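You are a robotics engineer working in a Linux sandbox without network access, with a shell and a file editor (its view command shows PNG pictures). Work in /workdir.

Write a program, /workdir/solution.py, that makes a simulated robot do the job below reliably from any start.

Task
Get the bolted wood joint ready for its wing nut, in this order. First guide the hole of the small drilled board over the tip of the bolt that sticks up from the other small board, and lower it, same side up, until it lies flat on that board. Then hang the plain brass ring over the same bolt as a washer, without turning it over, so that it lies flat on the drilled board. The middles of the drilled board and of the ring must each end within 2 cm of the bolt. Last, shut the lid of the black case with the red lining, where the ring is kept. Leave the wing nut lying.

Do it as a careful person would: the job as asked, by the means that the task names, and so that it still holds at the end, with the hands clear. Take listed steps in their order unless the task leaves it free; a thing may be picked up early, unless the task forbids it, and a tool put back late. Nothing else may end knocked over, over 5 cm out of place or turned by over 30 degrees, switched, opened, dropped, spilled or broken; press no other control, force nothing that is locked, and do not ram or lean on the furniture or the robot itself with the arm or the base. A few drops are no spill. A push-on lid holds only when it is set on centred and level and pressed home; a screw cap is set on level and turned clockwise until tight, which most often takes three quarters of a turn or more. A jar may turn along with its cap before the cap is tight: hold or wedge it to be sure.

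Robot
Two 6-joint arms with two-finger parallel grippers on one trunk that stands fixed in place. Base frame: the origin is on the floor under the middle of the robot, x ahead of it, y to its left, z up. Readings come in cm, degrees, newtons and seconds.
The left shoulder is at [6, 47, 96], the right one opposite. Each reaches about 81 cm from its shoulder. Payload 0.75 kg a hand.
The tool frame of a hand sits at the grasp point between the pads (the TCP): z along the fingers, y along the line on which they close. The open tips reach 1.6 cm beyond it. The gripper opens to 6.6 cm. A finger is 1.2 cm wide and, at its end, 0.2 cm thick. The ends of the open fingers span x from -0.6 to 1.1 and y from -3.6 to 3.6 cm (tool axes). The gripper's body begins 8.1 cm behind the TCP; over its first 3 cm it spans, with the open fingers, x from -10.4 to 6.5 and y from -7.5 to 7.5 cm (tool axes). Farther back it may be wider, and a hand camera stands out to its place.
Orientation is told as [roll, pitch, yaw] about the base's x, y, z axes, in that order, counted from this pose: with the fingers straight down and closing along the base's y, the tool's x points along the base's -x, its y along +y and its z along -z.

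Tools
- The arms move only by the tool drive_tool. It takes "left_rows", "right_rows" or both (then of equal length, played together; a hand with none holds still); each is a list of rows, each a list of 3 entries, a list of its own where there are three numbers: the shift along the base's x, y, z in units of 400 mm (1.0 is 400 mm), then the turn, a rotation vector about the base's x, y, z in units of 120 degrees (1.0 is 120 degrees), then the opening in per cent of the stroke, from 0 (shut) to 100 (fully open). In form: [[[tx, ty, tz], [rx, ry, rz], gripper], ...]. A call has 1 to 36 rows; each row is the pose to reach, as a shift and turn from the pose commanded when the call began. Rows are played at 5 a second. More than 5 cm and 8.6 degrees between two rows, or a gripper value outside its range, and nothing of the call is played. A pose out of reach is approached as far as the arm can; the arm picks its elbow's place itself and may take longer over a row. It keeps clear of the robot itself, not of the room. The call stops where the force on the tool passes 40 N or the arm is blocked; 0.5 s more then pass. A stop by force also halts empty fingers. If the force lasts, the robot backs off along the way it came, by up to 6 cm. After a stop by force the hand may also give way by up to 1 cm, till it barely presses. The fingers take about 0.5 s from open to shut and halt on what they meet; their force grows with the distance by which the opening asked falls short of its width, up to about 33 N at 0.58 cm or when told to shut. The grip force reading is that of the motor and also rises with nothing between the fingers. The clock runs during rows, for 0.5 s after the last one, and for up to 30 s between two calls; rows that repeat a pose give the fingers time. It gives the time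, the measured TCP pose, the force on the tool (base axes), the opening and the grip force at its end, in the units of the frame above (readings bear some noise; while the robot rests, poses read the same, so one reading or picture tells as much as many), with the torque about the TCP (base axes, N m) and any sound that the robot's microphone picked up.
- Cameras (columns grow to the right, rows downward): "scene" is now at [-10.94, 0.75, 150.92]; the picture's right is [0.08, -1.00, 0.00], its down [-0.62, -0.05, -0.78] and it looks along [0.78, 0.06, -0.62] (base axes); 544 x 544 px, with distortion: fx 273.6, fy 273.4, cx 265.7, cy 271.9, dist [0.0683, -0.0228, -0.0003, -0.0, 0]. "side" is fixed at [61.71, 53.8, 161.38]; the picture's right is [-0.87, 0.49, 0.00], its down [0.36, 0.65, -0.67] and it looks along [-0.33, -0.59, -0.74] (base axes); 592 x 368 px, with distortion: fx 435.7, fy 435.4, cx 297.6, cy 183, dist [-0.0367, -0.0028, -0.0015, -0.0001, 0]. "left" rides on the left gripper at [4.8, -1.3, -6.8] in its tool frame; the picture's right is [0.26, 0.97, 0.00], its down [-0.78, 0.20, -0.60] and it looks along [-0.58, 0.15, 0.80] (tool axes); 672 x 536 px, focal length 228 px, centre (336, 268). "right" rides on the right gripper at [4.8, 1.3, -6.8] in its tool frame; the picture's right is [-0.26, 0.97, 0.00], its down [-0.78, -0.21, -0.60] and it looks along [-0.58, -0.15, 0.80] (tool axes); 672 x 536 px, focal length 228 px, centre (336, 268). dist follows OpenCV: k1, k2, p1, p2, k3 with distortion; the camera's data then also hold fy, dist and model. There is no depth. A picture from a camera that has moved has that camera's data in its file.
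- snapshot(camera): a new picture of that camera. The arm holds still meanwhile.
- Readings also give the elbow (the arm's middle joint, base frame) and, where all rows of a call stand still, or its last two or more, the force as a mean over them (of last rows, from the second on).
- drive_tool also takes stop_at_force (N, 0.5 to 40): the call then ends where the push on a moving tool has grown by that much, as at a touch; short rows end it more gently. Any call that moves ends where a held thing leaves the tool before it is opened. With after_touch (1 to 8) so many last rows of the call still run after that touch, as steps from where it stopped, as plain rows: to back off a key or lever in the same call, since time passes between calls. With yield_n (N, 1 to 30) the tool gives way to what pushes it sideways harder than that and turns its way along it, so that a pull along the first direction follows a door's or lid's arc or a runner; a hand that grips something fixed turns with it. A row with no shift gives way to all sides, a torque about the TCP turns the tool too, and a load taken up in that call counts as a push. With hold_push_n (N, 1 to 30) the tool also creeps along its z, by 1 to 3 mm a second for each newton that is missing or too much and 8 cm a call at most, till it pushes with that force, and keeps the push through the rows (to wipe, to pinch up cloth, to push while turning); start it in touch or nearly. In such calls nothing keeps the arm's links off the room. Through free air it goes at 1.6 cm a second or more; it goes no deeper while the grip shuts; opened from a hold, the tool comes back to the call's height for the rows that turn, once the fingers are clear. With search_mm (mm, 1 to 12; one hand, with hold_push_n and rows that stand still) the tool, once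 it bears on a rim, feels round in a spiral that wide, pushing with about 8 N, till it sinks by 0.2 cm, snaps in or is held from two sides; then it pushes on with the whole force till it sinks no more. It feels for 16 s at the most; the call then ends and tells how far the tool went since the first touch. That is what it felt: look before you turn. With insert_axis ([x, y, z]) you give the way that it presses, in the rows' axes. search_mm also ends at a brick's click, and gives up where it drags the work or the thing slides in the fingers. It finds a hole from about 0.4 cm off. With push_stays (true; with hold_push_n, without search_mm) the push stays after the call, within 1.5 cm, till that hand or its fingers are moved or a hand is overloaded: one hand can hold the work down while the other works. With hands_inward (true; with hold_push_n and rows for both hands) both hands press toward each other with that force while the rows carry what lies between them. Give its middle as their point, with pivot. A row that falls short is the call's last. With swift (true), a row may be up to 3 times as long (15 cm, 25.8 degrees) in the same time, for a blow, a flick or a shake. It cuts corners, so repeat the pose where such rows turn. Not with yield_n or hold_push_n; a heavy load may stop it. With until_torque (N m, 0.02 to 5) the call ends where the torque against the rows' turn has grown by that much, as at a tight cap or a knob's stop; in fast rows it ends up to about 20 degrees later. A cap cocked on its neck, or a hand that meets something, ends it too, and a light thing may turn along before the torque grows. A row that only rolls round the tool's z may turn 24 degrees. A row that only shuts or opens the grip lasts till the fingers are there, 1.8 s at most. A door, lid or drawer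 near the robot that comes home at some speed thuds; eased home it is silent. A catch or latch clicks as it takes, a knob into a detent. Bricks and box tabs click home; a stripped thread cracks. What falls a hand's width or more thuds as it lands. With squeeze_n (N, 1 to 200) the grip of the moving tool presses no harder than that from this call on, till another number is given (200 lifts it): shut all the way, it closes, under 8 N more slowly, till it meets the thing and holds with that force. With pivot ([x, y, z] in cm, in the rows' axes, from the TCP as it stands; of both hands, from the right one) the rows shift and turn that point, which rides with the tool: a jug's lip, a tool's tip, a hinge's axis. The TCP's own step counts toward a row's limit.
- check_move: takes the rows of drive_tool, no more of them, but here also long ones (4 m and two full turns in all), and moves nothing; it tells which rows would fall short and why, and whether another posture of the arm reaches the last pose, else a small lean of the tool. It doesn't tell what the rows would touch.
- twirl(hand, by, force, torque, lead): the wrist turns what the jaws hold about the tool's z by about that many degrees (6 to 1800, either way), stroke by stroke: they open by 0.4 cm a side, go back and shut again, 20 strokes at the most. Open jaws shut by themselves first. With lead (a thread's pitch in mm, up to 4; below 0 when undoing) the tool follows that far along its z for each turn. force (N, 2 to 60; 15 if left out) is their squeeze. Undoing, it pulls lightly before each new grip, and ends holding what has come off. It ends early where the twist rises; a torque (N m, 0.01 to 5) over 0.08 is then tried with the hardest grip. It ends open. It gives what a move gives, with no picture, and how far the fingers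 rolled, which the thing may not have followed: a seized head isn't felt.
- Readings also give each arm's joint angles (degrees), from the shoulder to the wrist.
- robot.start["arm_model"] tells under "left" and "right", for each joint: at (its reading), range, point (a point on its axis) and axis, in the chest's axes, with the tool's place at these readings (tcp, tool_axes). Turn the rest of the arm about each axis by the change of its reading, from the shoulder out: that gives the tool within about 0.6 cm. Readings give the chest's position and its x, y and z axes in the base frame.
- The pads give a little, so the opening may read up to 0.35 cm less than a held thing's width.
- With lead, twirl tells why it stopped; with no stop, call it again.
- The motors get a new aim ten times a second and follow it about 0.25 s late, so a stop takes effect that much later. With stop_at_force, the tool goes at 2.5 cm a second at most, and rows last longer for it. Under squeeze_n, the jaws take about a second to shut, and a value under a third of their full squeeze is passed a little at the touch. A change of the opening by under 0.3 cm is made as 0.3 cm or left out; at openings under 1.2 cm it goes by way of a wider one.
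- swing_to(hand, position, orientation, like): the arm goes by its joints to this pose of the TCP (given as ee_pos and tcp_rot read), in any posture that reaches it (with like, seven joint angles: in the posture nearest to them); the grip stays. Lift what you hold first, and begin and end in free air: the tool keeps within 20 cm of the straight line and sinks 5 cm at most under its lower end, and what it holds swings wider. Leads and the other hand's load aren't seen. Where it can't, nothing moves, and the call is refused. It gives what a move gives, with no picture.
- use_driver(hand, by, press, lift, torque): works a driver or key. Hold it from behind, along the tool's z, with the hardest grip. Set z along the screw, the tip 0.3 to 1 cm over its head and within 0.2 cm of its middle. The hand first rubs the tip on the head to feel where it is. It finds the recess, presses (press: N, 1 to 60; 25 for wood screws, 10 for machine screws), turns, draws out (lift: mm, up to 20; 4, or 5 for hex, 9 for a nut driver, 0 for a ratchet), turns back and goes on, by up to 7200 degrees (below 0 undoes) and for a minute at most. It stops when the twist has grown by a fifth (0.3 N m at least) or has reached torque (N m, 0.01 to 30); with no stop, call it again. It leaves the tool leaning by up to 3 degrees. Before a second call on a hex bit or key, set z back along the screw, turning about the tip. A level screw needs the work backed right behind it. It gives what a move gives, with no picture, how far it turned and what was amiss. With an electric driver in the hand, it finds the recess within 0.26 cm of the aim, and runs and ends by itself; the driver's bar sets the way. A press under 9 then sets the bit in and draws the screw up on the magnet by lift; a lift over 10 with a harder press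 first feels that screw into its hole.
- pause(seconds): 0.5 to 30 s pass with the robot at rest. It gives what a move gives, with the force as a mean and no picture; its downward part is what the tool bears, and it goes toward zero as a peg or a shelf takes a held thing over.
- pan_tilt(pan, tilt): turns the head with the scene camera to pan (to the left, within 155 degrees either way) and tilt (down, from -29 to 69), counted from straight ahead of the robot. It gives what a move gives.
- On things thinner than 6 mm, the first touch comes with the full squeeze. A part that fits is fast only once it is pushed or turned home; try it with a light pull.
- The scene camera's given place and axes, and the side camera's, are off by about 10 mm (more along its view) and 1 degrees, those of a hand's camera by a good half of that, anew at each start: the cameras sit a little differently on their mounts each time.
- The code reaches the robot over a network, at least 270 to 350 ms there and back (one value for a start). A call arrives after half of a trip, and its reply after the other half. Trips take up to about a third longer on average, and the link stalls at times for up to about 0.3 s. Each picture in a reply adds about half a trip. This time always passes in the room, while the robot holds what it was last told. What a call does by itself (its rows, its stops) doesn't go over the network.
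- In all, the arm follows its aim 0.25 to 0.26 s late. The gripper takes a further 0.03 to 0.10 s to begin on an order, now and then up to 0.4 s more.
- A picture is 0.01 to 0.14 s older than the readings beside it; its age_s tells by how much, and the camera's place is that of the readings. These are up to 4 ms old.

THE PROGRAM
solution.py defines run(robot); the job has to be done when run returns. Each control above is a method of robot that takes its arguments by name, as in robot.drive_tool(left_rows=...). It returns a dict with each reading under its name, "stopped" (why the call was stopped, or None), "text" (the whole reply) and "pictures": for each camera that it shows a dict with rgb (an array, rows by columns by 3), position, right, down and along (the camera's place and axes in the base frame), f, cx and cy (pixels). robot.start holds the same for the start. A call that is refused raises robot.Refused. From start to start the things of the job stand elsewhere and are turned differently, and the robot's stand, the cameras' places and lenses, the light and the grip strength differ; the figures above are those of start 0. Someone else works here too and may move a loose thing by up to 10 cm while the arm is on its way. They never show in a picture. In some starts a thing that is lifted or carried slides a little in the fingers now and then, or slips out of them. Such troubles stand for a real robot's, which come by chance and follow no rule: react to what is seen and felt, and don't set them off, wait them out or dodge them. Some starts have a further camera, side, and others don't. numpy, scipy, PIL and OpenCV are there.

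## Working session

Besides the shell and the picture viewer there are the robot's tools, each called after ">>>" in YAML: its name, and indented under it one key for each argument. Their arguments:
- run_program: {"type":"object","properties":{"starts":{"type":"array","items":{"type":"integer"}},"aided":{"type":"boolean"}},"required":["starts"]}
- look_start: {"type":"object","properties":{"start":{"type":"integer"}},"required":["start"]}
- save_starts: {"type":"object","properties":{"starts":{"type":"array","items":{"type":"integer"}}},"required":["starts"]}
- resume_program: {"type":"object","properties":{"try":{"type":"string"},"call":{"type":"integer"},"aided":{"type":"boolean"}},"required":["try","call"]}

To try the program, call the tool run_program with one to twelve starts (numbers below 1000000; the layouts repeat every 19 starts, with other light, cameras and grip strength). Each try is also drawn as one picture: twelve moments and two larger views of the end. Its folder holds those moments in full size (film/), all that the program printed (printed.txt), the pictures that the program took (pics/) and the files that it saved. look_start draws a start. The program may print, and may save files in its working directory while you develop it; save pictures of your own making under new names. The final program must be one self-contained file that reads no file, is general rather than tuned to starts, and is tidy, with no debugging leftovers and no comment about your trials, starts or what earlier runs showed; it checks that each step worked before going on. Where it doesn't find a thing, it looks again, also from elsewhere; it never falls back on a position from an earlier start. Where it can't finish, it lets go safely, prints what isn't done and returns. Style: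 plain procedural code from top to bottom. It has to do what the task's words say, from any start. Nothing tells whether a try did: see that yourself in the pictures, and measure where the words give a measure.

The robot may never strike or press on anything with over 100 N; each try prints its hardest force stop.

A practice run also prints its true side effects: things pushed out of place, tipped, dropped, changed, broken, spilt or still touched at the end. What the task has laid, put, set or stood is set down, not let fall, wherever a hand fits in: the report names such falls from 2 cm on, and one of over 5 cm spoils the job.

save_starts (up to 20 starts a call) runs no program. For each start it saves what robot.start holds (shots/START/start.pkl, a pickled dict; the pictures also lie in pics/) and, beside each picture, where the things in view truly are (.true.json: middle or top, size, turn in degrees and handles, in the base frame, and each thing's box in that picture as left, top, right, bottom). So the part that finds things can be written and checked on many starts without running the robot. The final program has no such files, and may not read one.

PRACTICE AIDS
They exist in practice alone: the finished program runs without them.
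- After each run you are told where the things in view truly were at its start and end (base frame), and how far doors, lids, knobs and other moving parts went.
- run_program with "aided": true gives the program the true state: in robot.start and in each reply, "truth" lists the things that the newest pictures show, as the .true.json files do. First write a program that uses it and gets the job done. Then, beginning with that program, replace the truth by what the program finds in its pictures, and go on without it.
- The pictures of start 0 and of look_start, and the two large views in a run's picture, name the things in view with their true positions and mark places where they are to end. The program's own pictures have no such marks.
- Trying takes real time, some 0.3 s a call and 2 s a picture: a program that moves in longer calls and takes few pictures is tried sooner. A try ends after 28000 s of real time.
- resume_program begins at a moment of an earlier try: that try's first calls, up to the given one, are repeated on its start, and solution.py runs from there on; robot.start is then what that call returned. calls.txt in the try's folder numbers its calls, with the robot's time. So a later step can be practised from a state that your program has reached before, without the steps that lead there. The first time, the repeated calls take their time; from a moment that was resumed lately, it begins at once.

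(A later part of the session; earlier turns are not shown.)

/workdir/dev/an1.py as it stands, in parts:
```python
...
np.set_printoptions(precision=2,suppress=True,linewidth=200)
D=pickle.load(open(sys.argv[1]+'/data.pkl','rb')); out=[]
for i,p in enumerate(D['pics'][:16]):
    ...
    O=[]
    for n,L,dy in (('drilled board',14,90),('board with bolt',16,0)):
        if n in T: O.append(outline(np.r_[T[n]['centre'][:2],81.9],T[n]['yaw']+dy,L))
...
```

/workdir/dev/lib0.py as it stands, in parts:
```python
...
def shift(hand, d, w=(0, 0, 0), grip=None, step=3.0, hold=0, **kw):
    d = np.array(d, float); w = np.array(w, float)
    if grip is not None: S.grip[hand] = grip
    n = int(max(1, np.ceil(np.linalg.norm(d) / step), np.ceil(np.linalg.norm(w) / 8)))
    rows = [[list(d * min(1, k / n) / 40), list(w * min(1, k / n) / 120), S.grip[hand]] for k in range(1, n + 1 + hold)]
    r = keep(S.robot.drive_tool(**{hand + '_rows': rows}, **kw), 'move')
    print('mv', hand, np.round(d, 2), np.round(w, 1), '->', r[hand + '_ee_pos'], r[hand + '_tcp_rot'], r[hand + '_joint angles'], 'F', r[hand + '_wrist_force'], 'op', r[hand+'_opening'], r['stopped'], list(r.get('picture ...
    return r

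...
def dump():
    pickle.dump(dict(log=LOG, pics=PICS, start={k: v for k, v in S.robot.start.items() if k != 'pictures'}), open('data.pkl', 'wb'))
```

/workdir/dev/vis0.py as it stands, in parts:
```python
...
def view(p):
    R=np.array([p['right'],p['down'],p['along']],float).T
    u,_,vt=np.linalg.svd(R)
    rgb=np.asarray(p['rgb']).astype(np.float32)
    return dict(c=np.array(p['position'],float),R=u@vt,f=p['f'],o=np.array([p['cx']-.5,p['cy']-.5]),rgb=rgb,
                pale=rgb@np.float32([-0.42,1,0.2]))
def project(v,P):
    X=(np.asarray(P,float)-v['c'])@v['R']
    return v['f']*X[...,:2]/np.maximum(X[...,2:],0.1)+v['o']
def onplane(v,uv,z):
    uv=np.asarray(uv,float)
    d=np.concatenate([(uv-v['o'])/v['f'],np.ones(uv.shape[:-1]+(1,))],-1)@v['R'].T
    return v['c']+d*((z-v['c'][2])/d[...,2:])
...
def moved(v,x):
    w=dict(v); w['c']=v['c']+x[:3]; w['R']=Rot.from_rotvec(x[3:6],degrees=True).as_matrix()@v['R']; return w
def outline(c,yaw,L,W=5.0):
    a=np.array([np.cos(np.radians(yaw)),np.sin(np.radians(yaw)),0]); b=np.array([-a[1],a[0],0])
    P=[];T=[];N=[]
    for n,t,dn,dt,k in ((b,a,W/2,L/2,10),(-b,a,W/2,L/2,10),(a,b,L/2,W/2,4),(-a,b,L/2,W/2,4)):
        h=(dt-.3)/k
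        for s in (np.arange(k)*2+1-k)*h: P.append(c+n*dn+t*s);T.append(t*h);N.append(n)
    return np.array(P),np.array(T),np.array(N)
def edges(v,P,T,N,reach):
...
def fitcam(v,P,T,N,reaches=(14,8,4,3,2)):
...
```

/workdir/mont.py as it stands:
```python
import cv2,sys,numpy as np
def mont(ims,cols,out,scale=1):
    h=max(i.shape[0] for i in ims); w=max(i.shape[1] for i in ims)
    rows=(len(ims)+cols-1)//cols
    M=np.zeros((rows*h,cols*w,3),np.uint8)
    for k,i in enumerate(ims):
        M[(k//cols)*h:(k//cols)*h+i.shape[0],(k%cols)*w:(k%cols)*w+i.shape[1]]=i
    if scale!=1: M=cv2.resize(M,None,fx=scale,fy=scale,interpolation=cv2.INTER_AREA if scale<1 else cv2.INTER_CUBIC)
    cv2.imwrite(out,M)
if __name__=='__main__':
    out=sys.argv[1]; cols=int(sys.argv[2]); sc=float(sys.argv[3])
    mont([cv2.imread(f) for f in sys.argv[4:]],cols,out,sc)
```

View /workdir/v/a.png

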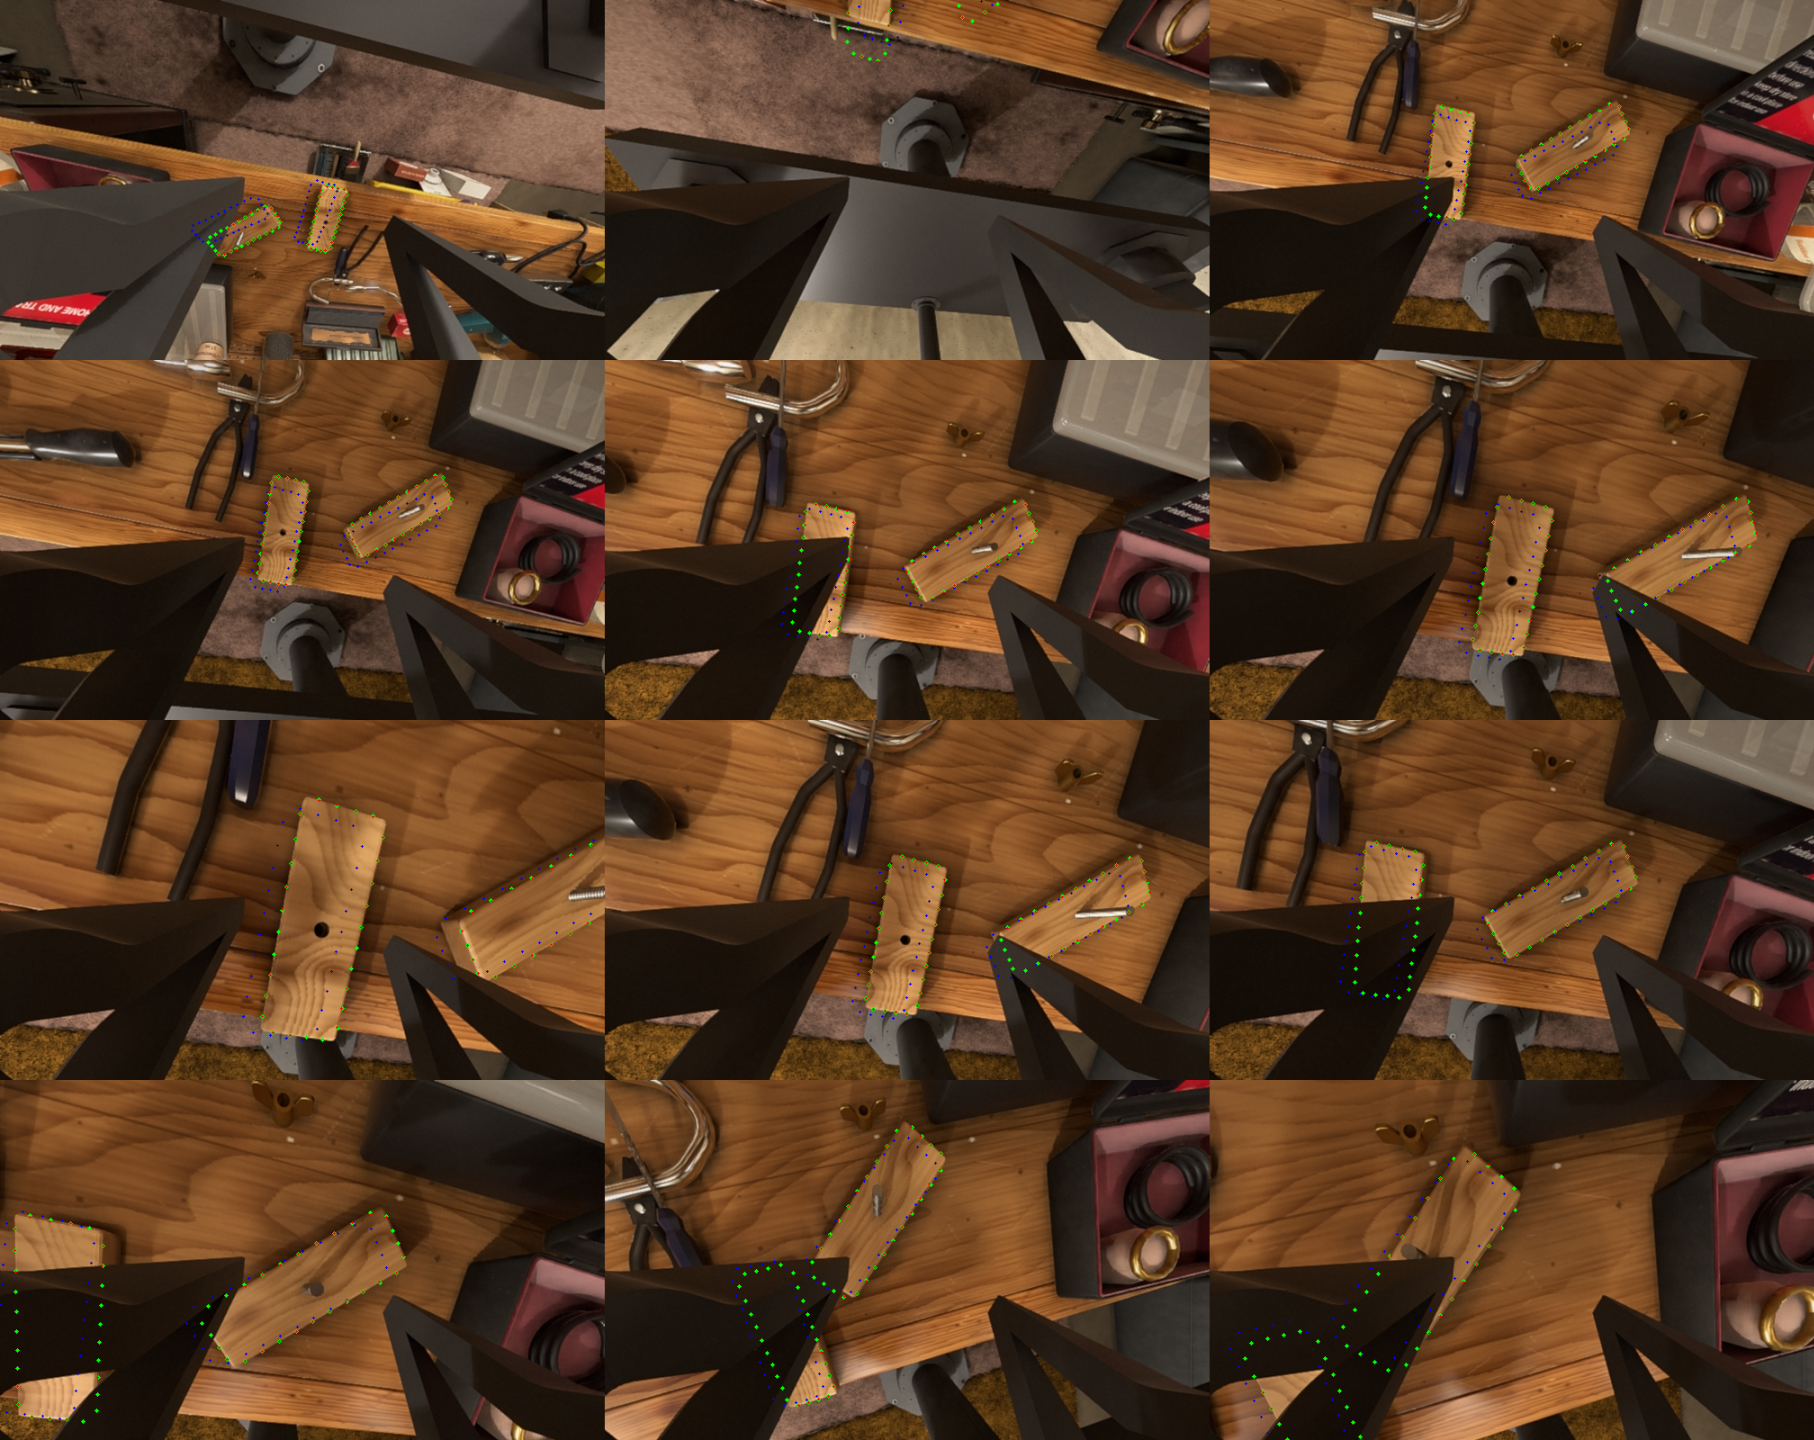

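```bash
cd /workdir; cat > dev/ba.py <<'E'
import pickle,sys; sys.path[:0]=['.','dev']
from vis0 import *
import scipy.sparse as sp
np.set_printoptions(precision=2,suppress=True,linewidth=200)
sift=cv2.SIFT_create(contrastThreshold=0.008,edgeThreshold=14,enable_precise_upscale=True)
def feats(v):
    rgb=cv2.GaussianBlur(v['rgb'],(0,0),1.5)+3
    a=np.log(rgb[...,1]/rgb[...,0]); b=np.log(rgb[...,2]/rgb[...,1])
    wood=((a<-.3)&(a>-.9)&(b<-.5)&(rgb[...,0]>50)).astype(np.uint8)
    wood=cv2.erode(cv2.morphologyEx(wood,cv2.MORPH_CLOSE,np.ones((7,7))),np.ones((9,9)))
    L=np.log(v['rgb'].mean(2)+8); g=np.clip(128+(L-cv2.GaussianBlur(L,(0,0),12))*300,0,255).astype(np.uint8)
    k,d=sift.detectAndCompute(g,wood)
    return np.array([q.pt for q in k]),d
def match(v,w,Z=80):
    (p,d),(q,e)=v['F'],w['F']
    if len(p)<5 or len(q)<5: return None
    P,Q=onplane(v,p,Z),onplane(w,q,Z)
    near=(np.linalg.norm(P[:,None,:2]-Q[None,:,:2],axis=2)<4.5).astype(np.uint8)
    m=[a[0] for a in cv2.BFMatcher().knnMatch(d,e,2,mask=near) if len(a)==2 and a[0].distance<.75*a[1].distance]
    if len(m)<12: return None
    i=[a.queryIdx for a in m]; j=[a.trainIdx for a in m]
    H,inl=cv2.findHomography(p[i],q[j],cv2.RANSAC,1.2)
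    if H is None or inl.sum()<15: return None
    inl=inl.ravel()>0
    return p[i][inl],q[j][inl]
def solve(pics):
    V=[view(p) for p in pics]
    for v in V: v['F']=feats(v)
    M=[]
    for i in range(len(V)):
        for j in range(i):
            if i-j>8 and (i+j)%4: continue
            m=match(V[i],V[j])
            if m is not None:
                k=np.random.RandomState(0).permutation(len(m[0]))[:120]; M.append((i,j,m[0][k],m[1][k]))
    E=[]
    for i,(p,v) in enumerate(zip(pics,V)):
        T={t['name']:t for t in p['read']['truth']}; O=[]
        for n,L,dy in (('drilled board',14,90),('board with bolt',16,0)):
            if n in T and T[n]['foot_top_z'][0]==80 and T[n]['tilt']==0: O.append(outline(np.r_[T[n]['centre'][:2],81.9],T[n]['yaw']+dy,L))
        if not O: continue
        P,Tn,N=[np.concatenate(a) for a in zip(*O)]
        x,q,r=fitcam(v,P,Tn,N,(25,18,12,8,4,3,2))
        q,n,ok=edges(moved(v,x),P,Tn,N,2)
        if ok.sum()>30: E.append((i,P[ok],q[ok],n[ok]))
    def f(x):
        x=x.reshape(-1,6); W=[moved(v,a) for v,a in zip(V,x)]
        r=[(project(W[j],onplane(W[i],p,80))-q).ravel() for i,j,p,q in M]
        r+=[((project(W[i],P)-q)*n).sum(1)*.3 for i,P,q,n in E]
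        return np.concatenate(r+[(x*[.02,.02,.02,.005,.005,.005]).ravel()])
    blocks=[(2*len(p),(i,j)) for i,j,p,q in M]+[(len(P),(i,)) for i,P,q,n in E]+[(6,(i,)) for i in range(len(V))]
    Sp=np.zeros((sum(b[0] for b in blocks),6*len(V)),bool); k=0
    for n,ij in blocks:
        for i in ij: Sp[k:k+n,6*i:6*i+6]=1
        k+=n
    x=np.zeros(6*len(V))
    from scipy.optimize._numdiff import approx_derivative,group_columns
    Sp=sp.csr_matrix(Sp); G=group_columns(Sp)
    for s in (30,10,3,1,.5,.4,.4,.4,.4,.4):
        r=f(x); J=approx_derivative(f,x,method='2-point',abs_step=1e-5,sparsity=(Sp,G)); w=1/(1+(r/s)**2)
        A=(J.T@sp.diags(w)@J).toarray(); x=x-np.linalg.solve(A,J.T@(w*r))
    print('median res',np.median(abs(f(x))))
    cnt=[sum(len(m[2]) for m in M if i in m[:2]) for i in range(len(V))]
    return V,x.reshape(-1,6),cnt
if __name__=='__main__':
    D=pickle.load(open(sys.argv[1]+'/data.pkl','rb'))
    pics=[p for p in D['pics'] if p['cam'] in('left','right')]
    V,X,cnt=solve(pics)
    for i,(p,v,x) in enumerate(zip(pics,V,X)):
        w=moved(v,x); tcp=np.array(p['last'][p['cam']+'_ee_pos']); e=w['c']+w['R']@v['R'].T@(tcp-v['c'])-tcp
        print(i,p['tag'],tcp,'dc',x[:3],'rot',x[3:],'dtcp',e,cnt[i],np.delete(p['last'][p['cam']+'_joint angles'],2).round(1).tolist())
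    pickle.dump((X,cnt),open(sys.argv[1]+'/ba.pkl','wb'))
E
time python3 dev/ba.py runs/002_start1
```

```text
median res 0.268126311822968
0 nat [ 30.15  13.55 111.33] dc [ 0.47 -9.11 -8.92] rot [ 8.05 -5.5   7.06] dtcp [ 0.84 -7.61 -8.17] 102 [54.2, 13.2, 62.3, 0.0, 105.7, 54.3]
1 flip0 [ 30.02  14.11 111.87] dc [0. 0. 0.] rot [0. 0. 0.] dtcp [0. 0. 0.] 0 [53.0, 12.8, 62.0, 1.9, 107.1, -126.7]
2 a [ 39.03  12.37 103.51] dc [ 0.02  0.68 -0.47] rot [ 0.49  2.51 -2.82] dtcp [-0.4   0.8  -0.44] 1017 [56.5, 11.5, 85.0, -26.9, 68.2, -117.3]
3 a [ 39.05  18.4  104.04] dc [-0.05  0.73 -0.47] rot [ 0.24  2.3  -2.81] dtcp [-0.45  0.81 -0.43] 943 [51.0, 2.1, 96.3, -25.3, 64.0, -121.4]
4 a [45.18 12.26 97.96] dc [ 0.09  0.78 -0.56] rot [ 0.33  2.22 -2.51] dtcp [-0.28  0.86 -0.53] 1322 [50.0, 20.3, 83.0, -26.9, 58.6, -119.5]
5 a [44.21 20.73 92.93] dc [ 0.04  0.89 -0.51] rot [ 0.3   1.86 -1.85] dtcp [-0.27  0.96 -0.49] 1450 [43.0, 11.8, 105.8, -29.8, 43.4, -118.5]
6 a [42.99 20.76 86.66] dc [-0.    0.97 -0.57] rot [ 0.59  1.45 -1.43] dtcp [-0.25  1.08 -0.56] 602 [44.2, 17.1, 112.1, -37.9, 34.6, -107.3]
7 a [44.2  20.55 92.82] dc [ 0.02  0.9  -0.5 ] rot [ 0.25  1.88 -1.9 ] dtcp [-0.29  0.97 -0.48] 1447 [43.1, 12.2, 105.3, -29.5, 43.8, -118.6]
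8 b [44.98  9.19 95.29] dc [ 0.11  0.74 -0.56] rot [ 0.44  2.26 -2.44] dtcp [-0.27  0.84 -0.53] 1803 [52.5, 26.1, 79.0, -27.8, 58.4, -116.0]
9 b [48.91  4.07 89.95] dc [ 0.19  0.77 -0.61] rot [ 0.39  2.34 -2.53] dtcp [-0.2   0.87 -0.58] 1800 [52.5, 43.1, 59.6, -26.9, 60.8, -117.8]
10 b [44.96  9.17 94.95] dc [ 0.38  0.85 -0.38] rot [-0.01  1.28 -2.42] dtcp [ 0.16  0.9  -0.35] 2193 [48.2, 21.5, 87.0, -15.7, 44.7, -148.8]
11 b [49.02  4.12 90.05] dc [ 0.41  0.84 -0.47] rot [ 0.08  1.22 -2.41] dtcp [ 0.19  0.91 -0.44] 2042 [48.7, 37.1, 70.4, -16.3, 45.8, -147.6]
12 small [49.04  4.05 90.08] dc [ 0.39  0.84 -0.48] rot [ 0.09  1.18 -2.4 ] dtcp [ 0.19  0.91 -0.45] 2015 [48.7, 37.2, 70.2, -16.3, 45.9, -147.6]
13 small [49.07  4.02 90.09] dc [ 0.43  0.83 -0.48] rot [ 0.09  1.23 -2.4 ] dtcp [ 0.21  0.9  -0.45] 2239 [48.7, 37.3, 70.0, -16.3, 46.0, -147.6]
14 small [49.18  3.94 90.09] dc [ 0.41  0.84 -0.48] rot [ 0.08  1.28 -2.43] dtcp [ 0.19  0.9  -0.45] 2157 [48.7, 37.5, 69.5, -16.3, 46.2, -147.7]
15 small [49.22  3.89 90.09] dc [ 0.42  0.84 -0.48] rot [ 0.09  1.26 -2.44] dtcp [ 0.2   0.9  -0.45] 2301 [48.7, 37.6, 69.3, -16.2, 46.2, -147.9]
16 small [49.23  3.87 90.13] dc [ 0.42  0.85 -0.47] rot [ 0.07  1.26 -2.45] dtcp [ 0.2   0.92 -0.44] 2263 [48.7, 37.7, 69.2, -16.2, 46.3, -147.9]
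17 small [49.24  3.87 90.13] dc [ 0.43  0.84 -0.47] rot [ 0.1   1.28 -2.44] dtcp [ 0.21  0.91 -0.44] 2422 [48.7, 37.7, 69.2, -16.2, 46.3, -147.9]
18 small [49.22  3.87 90.07] dc [ 0.41  0.83 -0.45] rot [ 0.1   1.25 -2.45] dtcp [ 0.2   0.9  -0.43] 2303 [48.7, 37.7, 69.3, -16.2, 46.3, -147.8]
19 small [49.19  3.88 90.02] dc [ 0.45  0.83 -0.45] rot [ 0.09  1.34 -2.45] dtcp [ 0.22  0.9  -0.42] 2406 [48.7, 37.7, 69.3, -16.3, 46.2, -147.7]
20 small [49.01  3.93 89.78] dc [ 0.4   0.84 -0.49] rot [ 0.06  1.27 -2.42] dtcp [ 0.18  0.9  -0.46] 2297 [48.9, 37.7, 69.7, -16.4, 46.2, -147.5]
21 small [48.89  4.08 89.45] dc [ 0.42  0.84 -0.47] rot [ 0.06  1.25 -2.42] dtcp [ 0.2   0.9  -0.44] 2467 [48.9, 37.7, 70.2, -16.5, 46.1, -147.4]
22 small [48.85  4.1  89.4 ] dc [ 0.42  0.84 -0.47] rot [ 0.06  1.25 -2.41] dtcp [ 0.2   0.9  -0.44] 2310 [48.9, 37.7, 70.4, -16.5, 46.0, -147.3]
23 small [48.78  4.15 89.25] dc [ 0.4   0.84 -0.47] rot [ 0.1   1.31 -2.38] dtcp [ 0.18  0.92 -0.44] 2413 [48.9, 37.7, 70.6, -16.5, 45.8, -147.3]
24 small [48.76  4.16 89.22] dc [ 0.4   0.84 -0.47] rot [ 0.11  1.29 -2.38] dtcp [ 0.18  0.92 -0.44] 2284 [48.9, 37.7, 70.7, -16.5, 45.8, -147.3]
25 small [48.66  4.26 89.02] dc [ 0.43  0.84 -0.49] rot [ 0.1   1.31 -2.38] dtcp [ 0.21  0.91 -0.46] 2467 [48.9, 37.6, 71.1, -16.5, 45.6, -147.3]
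26 small [48.66  4.28 89.01] dc [ 0.42  0.83 -0.48] rot [ 0.11  1.3  -2.35] dtcp [ 0.2   0.91 -0.45] 2303 [48.9, 37.6, 71.2, -16.5, 45.6, -147.3]
27 small [48.66  4.28 89.03] dc [ 0.42  0.83 -0.49] rot [ 0.09  1.28 -2.36] dtcp [ 0.2   0.9  -0.46] 2412 [48.9, 37.6, 71.2, -16.5, 45.6, -147.3]
28 small [48.68  4.25 89.07] dc [ 0.41  0.83 -0.47] rot [ 0.09  1.27 -2.38] dtcp [ 0.2   0.9  -0.44] 2304 [48.9, 37.6, 71.1, -16.5, 45.6, -147.3]
29 small [48.74  4.19 89.18] dc [ 0.39  0.85 -0.49] rot [ 0.08  1.26 -2.38] dtcp [ 0.18  0.92 -0.46] 2470 [48.9, 37.6, 70.9, -16.5, 45.7, -147.3]
30 small [48.7   4.12 89.23] dc [ 0.39  0.86 -0.46] rot [ 0.08  1.25 -2.38] dtcp [ 0.17  0.93 -0.43] 2301 [49.0, 37.6, 70.8, -16.5, 45.8, -147.3]
31 small [48.75  4.03 89.44] dc [ 0.38  0.85 -0.47] rot [ 0.05  1.27 -2.4 ] dtcp [ 0.17  0.91 -0.44] 2417 [49.0, 37.6, 70.4, -16.5, 46.0, -147.3]
32 small [48.77  3.97 89.58] dc [ 0.39  0.85 -0.49] rot [ 0.1   1.27 -2.42] dtcp [ 0.18  0.92 -0.46] 2317 [49.0, 37.6, 70.1, -16.5, 46.3, -147.3]
33 small [48.76  3.99 89.6 ] dc [ 0.39  0.86 -0.49] rot [ 0.1   1.29 -2.43] dtcp [ 0.17  0.93 -0.46] 2239 [49.1, 37.6, 70.1, -16.5, 46.5, -147.3]
34 small [48.78  3.95 89.74] dc [ 0.4   0.85 -0.48] rot [ 0.08  1.31 -2.44] dtcp [ 0.18  0.92 -0.45] 2082 [49.1, 37.6, 69.8, -16.4, 46.8, -147.4]
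35 small [48.77  3.94 89.89] dc [ 0.39  0.83 -0.44] rot [ 0.04  1.34 -2.47] dtcp [ 0.16  0.9  -0.41] 2068 [49.1, 37.6, 69.4, -16.3, 47.2, -147.5]
36 small [48.85  3.9  90.04] dc [ 0.38  0.82 -0.46] rot [ 0.06  1.31 -2.46] dtcp [ 0.16  0.89 -0.43] 1963 [49.1, 37.6, 69.2, -16.3, 47.3, -147.5]
37 small [48.86  3.86 90.07] dc [ 0.4   0.84 -0.48] rot [ 0.04  1.29 -2.47] dtcp [ 0.18  0.91 -0.45] 1871 [49.1, 37.6, 69.1, -16.3, 47.2, -147.5]
38 small [48.89  3.77 90.09] dc [ 0.41  0.82 -0.47] rot [ 0.1   1.26 -2.46] dtcp [ 0.19  0.89 -0.45] 1698 [49.1, 37.6, 69.1, -16.3, 47.0, -147.5]
39 small [48.94  3.7  90.12] dc [ 0.41  0.83 -0.47] rot [ 0.09  1.25 -2.44] dtcp [ 0.2   0.89 -0.45] 1702 [49.1, 37.6, 69.2, -16.4, 46.6, -147.3]
real	2m2.549s
user	1m49.293s
sys	0m17.955s
```

```bash
cd /workdir; python3 - <<'E'
import pickle,cv2,numpy as np,sys
sys.path.insert(0,'dev')
from vis0 import *
from mont import mont
out=[]
for s,h in ((0,'left'),(2,'left'),(5,'left'),(9,'left'),(0,'right'),(5,'right')):
    st=pickle.load(open(f'shots/{s}/start.pkl','rb')); p=st['pictures'][h]; v=view(p)
    R=Rot.from_euler('xyz',st[h+'_tcp_rot'],degrees=True).as_matrix()@np.diag([-1.,1,-1]); t=np.array(st[h+'_ee_pos'])
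    print(((v['c']-t)@R).round(3),(R.T@v['R']).T.round(4).tolist())
    im=(255*(p['rgb'][:,:,::-1]/255.)**.7).astype(np.uint8)
    k=3; x0,y0=190,170
    im=cv2.resize(im[y0:y0+130,x0:x0+310],None,fx=k,fy=k,interpolation=cv2.INTER_CUBIC)
    for y in (-3.3,3.3):
        for x in (-.6,.6):
            a=(project(v,t+R@[x,y,1.6])-[x0,y0]+.5)*k; cv2.circle(im,tuple(a.astype(int)),3,(0,255,0),-1)
    out.append(im)
mont(out,2,'v/a.png')
E
```

```text
[ 4.845 -1.326 -6.753] [[0.2548, 0.967, -0.0012], [-0.7757, 0.2036, -0.5974], [-0.5774, 0.1531, 0.802]]
[ 4.657 -1.327 -6.784] [[0.2558, 0.9667, -0.0001], [-0.7753, 0.2051, -0.5973], [-0.5774, 0.1529, 0.802]]
[ 4.733 -1.196 -6.77 ] [[0.2541, 0.9672, 0.001], [-0.7759, 0.2045, -0.5968], [-0.5774, 0.1508, 0.8024]]
[ 4.647 -1.22  -6.757] [[0.2557, 0.9668, -0.0017], [-0.7774, 0.2045, -0.5948], [-0.5747, 0.1534, 0.8038]]
[ 4.751  1.279 -6.785] [[-0.2571, 0.9664, -0.0005], [-0.7754, -0.2067, -0.5967], [-0.5767, -0.153, 0.8025]]
[ 4.717  1.243 -6.806] [[-0.2573, 0.9663, -0.0001], [-0.7744, -0.2063, -0.5981], [-0.578, -0.1538, 0.8014]]
```

View /workdir/v/a.png

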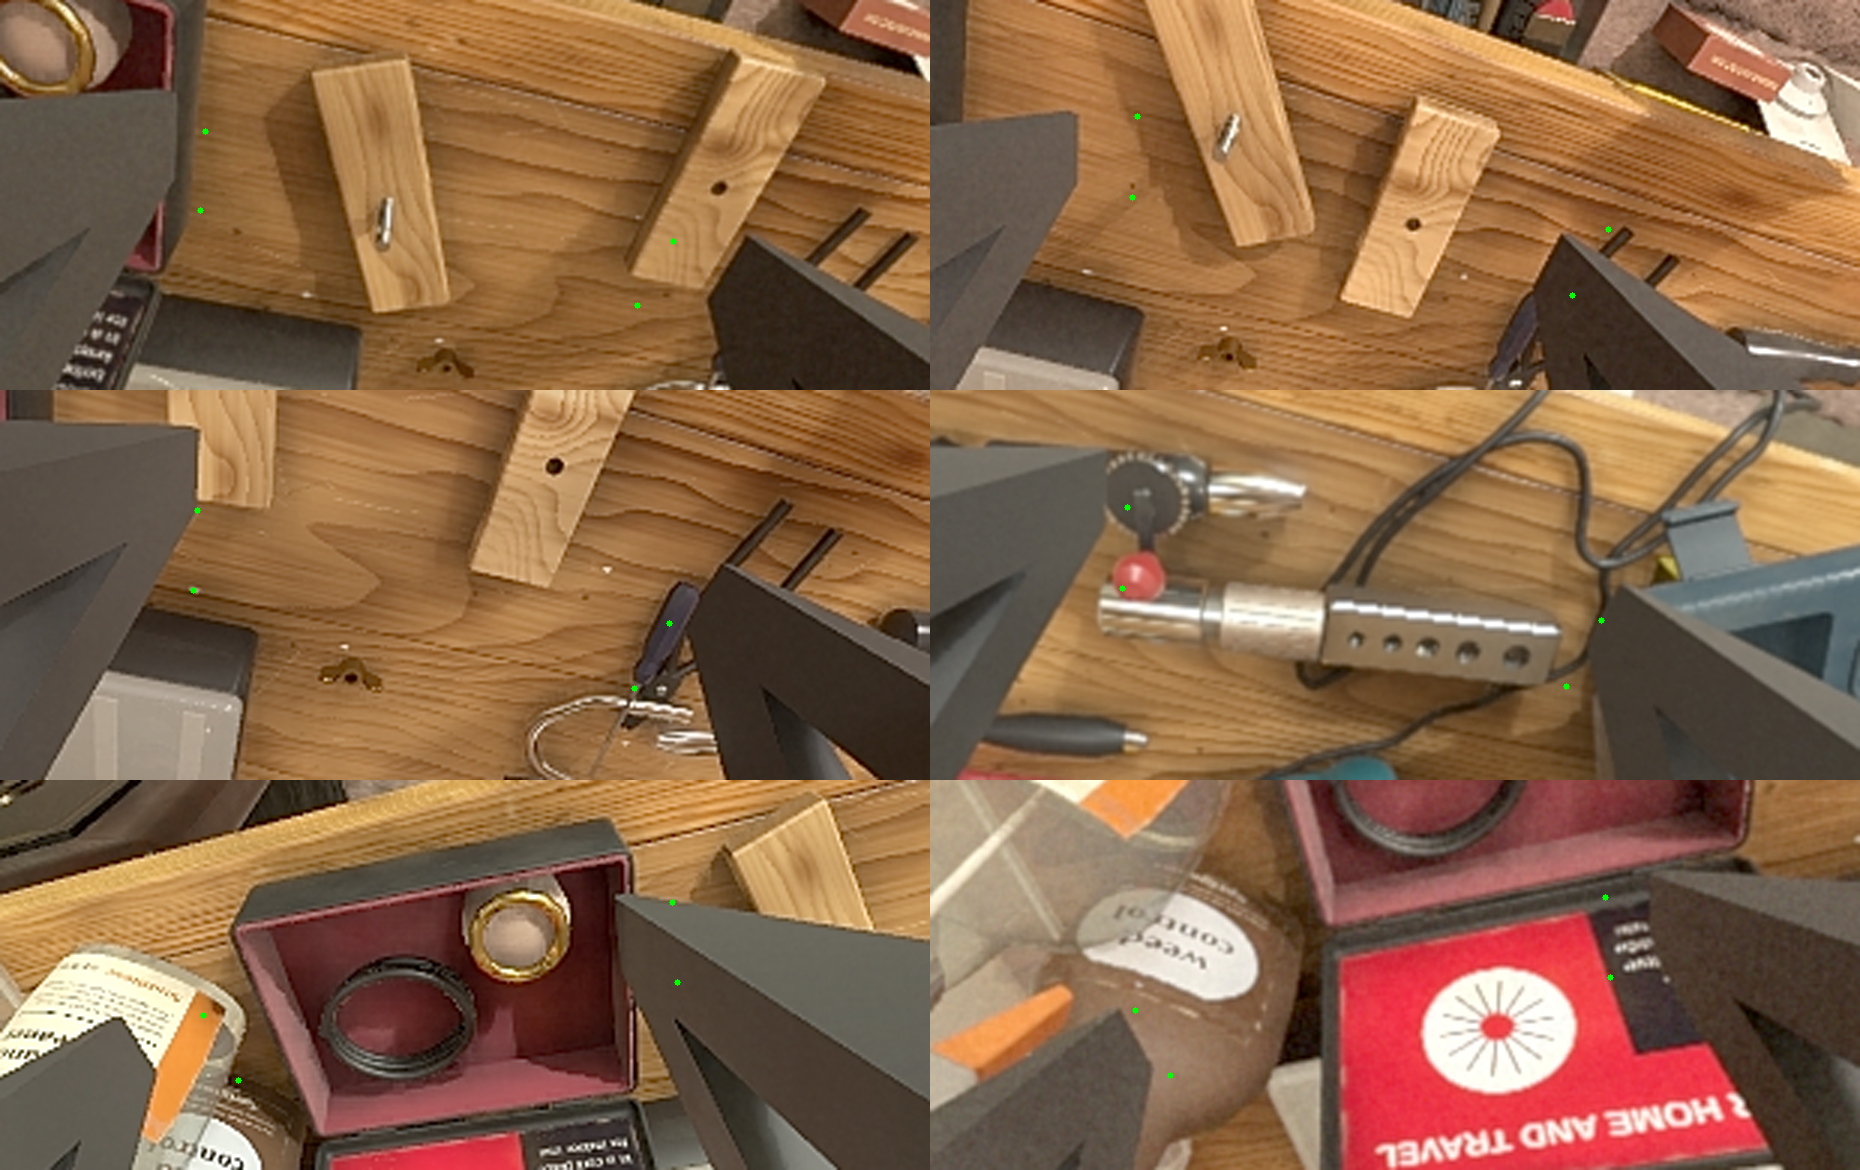

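```bash
cd /workdir; cat > dev/an2.py <<'E'
import pickle,sys,re; sys.path[:0]=['.','dev']
from vis0 import *
np.set_printoptions(precision=2,suppress=True,linewidth=200)
D=pickle.load(open('runs/002_start1/data.pkl','rb')); st=D['start']
DOWN=np.diag([-1.,1,-1]); J=[0,1,3,4,5,6]
m=st['arm_model']['left']; ch=np.array(st['chest position'])
def fk(q):
    R=np.eye(3); t=np.zeros(3); ax=[];pt=[]
    for k,j in enumerate(J):
        a=np.array(m['axis'][j]); p=np.array(m['point'][j])+ch
        ax.append(R@a); pt.append(R@p+t)
        Q=Rot.from_rotvec(a/np.linalg.norm(a)*(q[k]-m['at'][j]),degrees=True).as_matrix()
        t=t+R@(p-Q@p); R=R@Q
    p=R@(np.array(m['tcp'])+ch)+t; ax=np.array(ax)
    return p,R@np.array(m['tool_axes']).T,np.vstack([np.cross(ax,p-np.array(pt)).T*np.pi/180,ax.T])
def ik(p,R,q):
    q=np.array(q,float)
    for _ in range(20):
        a,B,Jc=fk(q); q+=np.linalg.solve(Jc,np.r_[p-a,Rot.from_matrix(R@B.T).as_rotvec(degrees=True)])
    return q
cp=np.array(st['left_ee_pos']); cR=DOWN.copy(); L=[e for e in D['log']][1:]
lines=[l for l in open('runs/002_start1/printed.txt') if l.startswith('mv left')]
q0=np.array(st['left_joint angles'])[J]
for l,e in zip(lines,L):
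    d,w=[np.array(a.split(),float) for a in re.findall(r'\[([^\]]*)\]',l)[:2]]
    cp=cp+d; cR=Rot.from_rotvec(w,degrees=True).as_matrix()@cR
    q=np.array(e['left_joint angles'])[J]; p=np.array(e['left_ee_pos']); R=Rot.from_euler('xyz',e['left_tcp_rot'],degrees=True).as_matrix()@DOWN
    qm=ik(p,R,q); qc=ik(cp,cR,q); Jc=fk(qm)[2]
    tau=Jc[:3].T@e['left_wrist_force']*180/np.pi/100+Jc[3:].T@e['left_moment']
    print('dq',(qm-q0).round(1),'lag',qc-qm,'tau',tau,'fkerr',np.linalg.norm(fk(q)[0]-p).round(2)); q0=qm
for p in D['pics'][:14]:
    if p['cam']=='left':
        v=view(p); e=p['last']; R=Rot.from_euler('xyz',e['left_tcp_rot'],degrees=True).as_matrix()@DOWN
        print((v['c']-e['left_ee_pos'])@R,end=' ')
E
python3 dev/an2.py | sed 's/  */ /g'
```

```text
dq [-6.2 -8.1 16. 0. -7.4 -6.1] lag [-0.25 -2.14 1.74 0.13 -1.48 -0.21] tau [ 0.13 -1.09 -5.78 0.01 -4.05 0.08] fkerr 0.06
dq [ -1.4 -0.4 0.1 2.3 1. -90.3] lag [ 0.29 -1.15 0.83 -0.47 -1.49 -0.36] tau [-0.2 2.54 3.79 -0.16 1.39 0.01] fkerr 0.07
dq [ 0.2 -0. -0.5 -0.5 0.4 -90.7] lag [ 0.13 -1.59 2.01 -0.05 -2.74 -0.27] tau [0.38 1.7 2.22 0.17 0.82 0.03] fkerr 0.06
dq [ 3.5 -1.2 22.8 -28.3 -38.5 8.9] lag [-0.02 -1.57 1.59 -0.73 -2.7 0.78] tau [ 0.56 -0.94 -4.57 -0.63 -2.7 -0.01] fkerr 0.02
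dq [ 0. -0.1 0.2 -0.5 -0.3 0.6] lag [-0.13 -1.75 0.88 -0.4 -2.06 0.74] tau [ 0.89 1.38 -1.11 0.24 -1.45 -0. ] fkerr 0.06
dq [-5.4 -9.1 10.1 1.5 -3.3 -4.1] lag [-0.22 -2.01 1.85 -0.35 -2.85 0.64] tau [ 1.75 -0.06 -4.82 -0.35 -3.07 -0.01] fkerr 0.05
dq [-0.1 -0.3 1.1 0.1 -0.8 -0.1] lag [-0.09 -2.04 2.07 -0.78 -3.03 0.96] tau [ 2.39 -0.1 -5.02 0.02 -3.23 0.06] fkerr 0.04
dq [ -0.8 15.9 -11.4 -1.3 -5.7 1.6] lag [-0.28 0.07 0.87 -0.99 -2.71 1.28] tau [-1.02 0.88 4.8 0.65 3.43 0.04] fkerr 0.09
dq [-0.1 2.3 -1.8 -0.3 0.2 0.3] lag [-0.3 0.01 0.68 -0.61 -1.92 0.86] tau [-1.21 1.01 4.96 0.59 3. 0.04] fkerr 0.03
dq [ -6.9 -7. 22.2 -2.6 -14.6 0.7] lag [-0.34 -1.15 0.79 -1.11 -2.35 1.29] tau [ 1.28 0.56 -4.19 -0.15 -2.55 0.12] fkerr 0.04
dq [-0.1 -1.4 0.6 -0.3 -0.6 0.3] lag [-0.22 -1.06 0.53 -1.04 -2.21 1.27] tau [ 1.24 0.67 -4.1 -0.26 -2.46 0.03] fkerr 0.06
dq [ 0.6 2.7 6.3 -7.6 -8.7 10.6] lag [ 0.35 1.26 0.19 -2.22 -2.03 2.42] tau [-0.18 -2.75 -2.52 -0.39 -0.18 0.06] fkerr 0.09
dq [ 0.6 2.5 0.1 -0.5 -0.3 0.6] lag [ 0.31 1.19 -0.5 -1.82 -1.63 1.84] tau [-1.13 -0.43 3.04 0.34 1.83 0.07] fkerr 0.07
dq [ -0.5 -2.7 -6.8 7.8 9.3 -10.8] lag [-0.3 -1.37 -0.12 -0.6 -2.1 0.67] tau [ 0.68 4.09 2.76 0.65 -0.12 -0.02] fkerr 0.05
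dq [-0.6 -2.1 -0.1 0.6 -0. -0.5] lag [-0.33 -1.6 0.02 -0.77 -2.36 0.67] tau [ 0.26 4.36 3.11 0.55 0.3 -0.03] fkerr 0.06
dq [ 9.3 12.2 -26.1 1.1 14.2 2.6] lag [-0.03 0.47 0. -0.56 -2.08 0.86] tau [-1.49 1.55 5.55 0.49 3.33 -0.06] fkerr 0.06
dq [ 0.1 1.6 -0.2 0.6 0.3 0.1] lag [ 0.04 0.76 -0.05 -0.49 -1.85 0.59] tau [-1.18 0.19 2.86 0.07 1.9 -0.05] fkerr 0.07
dq [ -0.1 16.5 -18. 0.6 1.9 -1.8] lag [-0. 1.04 -1.33 -0.13 -1.21 0.54] tau [-1.32 2.46 6.42 0.63 4.35 -0.06] fkerr 0.04
dq [ 0. 0.5 -1.4 0.4 0.6 -0.1] lag [-0.02 0.79 -0.93 -0.33 -1.31 0.79] tau [-1.91 2.21 6.2 0.54 4.36 -0.03] fkerr 0.07
dq [ -3.9 -19.3 26.2 10.6 -15.3 -29.3] lag [-0.42 -1.7 0.6 0.71 -2.25 -0.75] tau [ 1.48 0.06 -5.16 -0.15 -3.34 -0.02] fkerr 0.06
dq [-0.4 -2.4 1.2 0.6 -0.9 -1.7] lag [-0.21 -1.69 0.54 0.05 -2.02 0.26] tau [ 1.79 0.35 -4.73 -0.01 -3.17 -0.05] fkerr 0.11
dq [ 0.2 12.9 -14. -0.5 -0.1 1.1] lag [ 0.17 0.59 -0.74 -0.46 -1.55 0.71] tau [-1.68 1.83 6.03 0.19 3.63 0.04] fkerr 0.07
dq [ 0.3 2.8 -2.6 -0.1 1.3 0.1] lag [ 0.18 0.33 -0.22 -0.45 -1.79 0.73] tau [-1.75 1.5 5.94 0.17 3.78 0.02] fkerr 0.06
dq [-0. 0.1 -0.2 0.2 0.1 -0.1] lag [ 0.1 0.38 -0.25 -0.52 -1.78 0.71] tau [-1.4 0.75 4.54 0.14 2.98 0.06] fkerr 0.08
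dq [ 0. 0.1 -0.1 -0.2 0. 0.2] lag [-0.03 0.45 -0.4 -0.22 -1.71 0.38] tau [-0.72 2.16 6.2 0.35 3.7 -0.01] fkerr 0.08
dq [-0. 0.3 -0.5 0.1 0.2 -0.1] lag [-0.08 0.31 -0.15 -0.22 -1.83 0.35] tau [-0.71 1.83 6.01 0.26 3.67 -0.05] fkerr 0.02
dq [-0. 0.1 -0.2 0.1 0.1 -0.2] lag [-0.15 0.33 -0.18 -0.23 -1.81 0.38] tau [-0.9 1.92 6.15 0.17 3.76 -0.09] fkerr 0.04
dq [ 0. 0. -0.1 0. 0.1 -0. ] lag [-0.07 0.17 0.18 -0.33 -1.99 0.56] tau [-0.28 1.08 5.24 0.32 3.32 -0.03] fkerr 0.06
dq [-0. 0. -0. 0. 0. -0.] lag [ 0.02 0.02 0.46 -0.43 -2.08 0.73] tau [ 0.37 -2.63 -3.18 -0.11 -1.36 0.06] fkerr 0.06
dq [ 0. 0. 0.1 -0.1 -0.1 0.2] lag [ 0.07 -0.15 0.63 -0.41 -2.1 0.68] tau [-0.31 -2.36 -3.04 -0.27 -1.37 0.01] fkerr 0.08
dq [ 0. 0. 0. 0.1 0. -0. ] lag [ 0.15 -0.3 0.86 -0.55 -2.23 0.86] tau [-0.07 -2.89 -3.6 -0.26 -1.68 0.04] fkerr 0.05
dq [ 0.1 0. 0.3 -0.2 0.1 0.3] lag [ 0.09 -0.47 0.78 -0.45 -2.37 0.69] tau [-0.25 -2.42 -3.95 -0.31 -1.88 0.05] fkerr 0.05
dq [-0. -0. 0.6 0. -0.3 -0. ] lag [ 0.2 -0.58 0.41 -0.56 -2.16 0.86] tau [-0. -2.08 -4.31 -0.3 -2.26 0.05] fkerr 0.04
dq [ 0. -0.1 0.2 -0. -0.1 0.1] lag [ 0.11 -0.68 0.5 -0.51 -2.17 0.74] tau [-0.1 -1.64 -3.71 -0.27 -1.96 0.03] fkerr 0.06
dq [ 0. -0. 0.3 -0.1 -0.1 0. ] lag [ 0.01 -0.83 0.49 -0.42 -2.16 0.65] tau [ 0.42 -1.98 -4.58 -0.21 -2.48 0.05] fkerr 0.05
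dq [-0. 0. -0. 0.1 0.1 -0.1] lag [-0.06 -1.01 0.79 -0.49 -2.38 0.66] tau [ 0.34 -1.47 -4.07 -0.21 -2.32 0.04] fkerr 0.05
dq [ 0. -0.1 0.5 -0.1 -0.3 0.1] lag [-0.15 -1.07 0.53 -0.36 -2.21 0.52] tau [ 0.91 -1.25 -4.45 -0.14 -2.63 0. ] fkerr 0.05
dq [-0. 0. -0.1 0.1 0.1 -0.1] lag [-0.04 -0.94 0.31 -0.47 -2.17 0.67] tau [ 0.29 0.4 -0.59 0.09 -0.55 0.03] fkerr 0.04
dq [ 0. -0.1 0.1 -0.1 -0.1 0.1] lag [ 0.02 -0.72 -0.07 -0.38 -1.92 0.62] tau [ 0.32 0.37 -0.56 0.06 -0.5 0.01] fkerr 0.06
dq [ 0. 0. -0.2 0. 0.1 -0. ] lag [ 0.08 -0.61 -0.19 -0.42 -1.89 0.71] tau [-0.13 2.87 4.9 0.39 2.43 -0.02] fkerr 0.04
dq [-0. 0. -0.2 0.1 0.1 -0.1] lag [ 0.19 -0.48 -0.24 -0.55 -1.8 0.9 ] tau [-0.99 2.45 4.86 0.2 2.58 -0.03] fkerr 0.03
dq [ 0.1 -0. -0. -0.1 -0. 0.2] lag [ 0.16 -0.3 -0.5 -0.44 -1.65 0.78] tau [-1.2 2.89 4.93 0.22 2.53 0.02] fkerr 0.05
dq [ 0. 0. -0.4 0.1 0.3 -0. ] lag [ 0.21 -0.14 -0.39 -0.53 -1.78 0.86] tau [-1.31 2.45 4.95 0.2 2.69 0.02] fkerr 0.02
dq [ 0.1 0.1 -0.4 -0.1 0.4 0. ] lag [ 0.15 -0.33 -0.17 -0.38 -1.88 0.7 ] tau [-1.23 2.68 5.05 0.16 2.71 -0. ] fkerr 0.04
dq [-0. -0. -0.1 0.1 0.1 -0.1] lag [ 0.17 -0.45 -0.29 -0.39 -1.74 0.68] tau [-0.93 2.59 4.72 0.12 2.48 -0.05] fkerr 0.07
dq [ 0. 0. -0.3 0. 0.3 0. ] lag [ 0.14 -0.59 -0.15 -0.31 -1.77 0.51] tau [-0.57 3.17 5.11 0.24 2.55 -0.05] fkerr 0.06
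dq [ 0. -0. -0.2 0.2 0.4 -0.2] lag [ 0.14 -0.66 -0.08 -0.38 -1.85 0.55] tau [-0.36 3.31 5.45 0.37 2.79 -0. ] fkerr 0.06
dq [-0. 0. -0.3 0. 0.2 -0.1] lag [ 0.16 -0.57 0.41 -0.48 -2.32 0.76] tau [-0.49 1.22 1.82 0.05 1.09 -0.01] fkerr 0.07
dq [-0. -0. 0. 0. -0.1 -0. ] lag [ 0.17 -0.42 0.58 -0.61 -2.48 0.92] tau [-0.18 -0.28 0.1 -0.04 0.44 0.02] fkerr 0.08
dq [ 0. 0. -0.1 -0. -0.2 0.1] lag [ 0.13 -0.34 0.8 -0.65 -2.56 0.98] tau [ 0.12 -0.92 -0.19 0.05 0.4 0.04] fkerr 0.07
dq [-0. -0. 0.1 -0.1 -0.4 0.1] lag [ 0.14 -0.19 0.88 -0.67 -2.44 0.96] tau [ 0.13 -2.42 -3.31 -0.19 -1.45 0.04] fkerr 0.04
[ 4.7 -1.11 -6.74] [ 4.75 -1.33 -6.77] [ 4.76 -1.37 -6.78] [ 4.71 -1.41 -6.72] [ 4.81 -1.31 -6.73] [ 4.75 -1.35 -6.77] [ 4.78 -1.34 -6.76] [ 4.84 -1.36 -6.88] [ 4.74 -1.37 -6.74] [ 4.76 -1.34 -6.77] [ 4.7 -1.36 -6.78] [ 4.74 -1.35 -6.78] 
```

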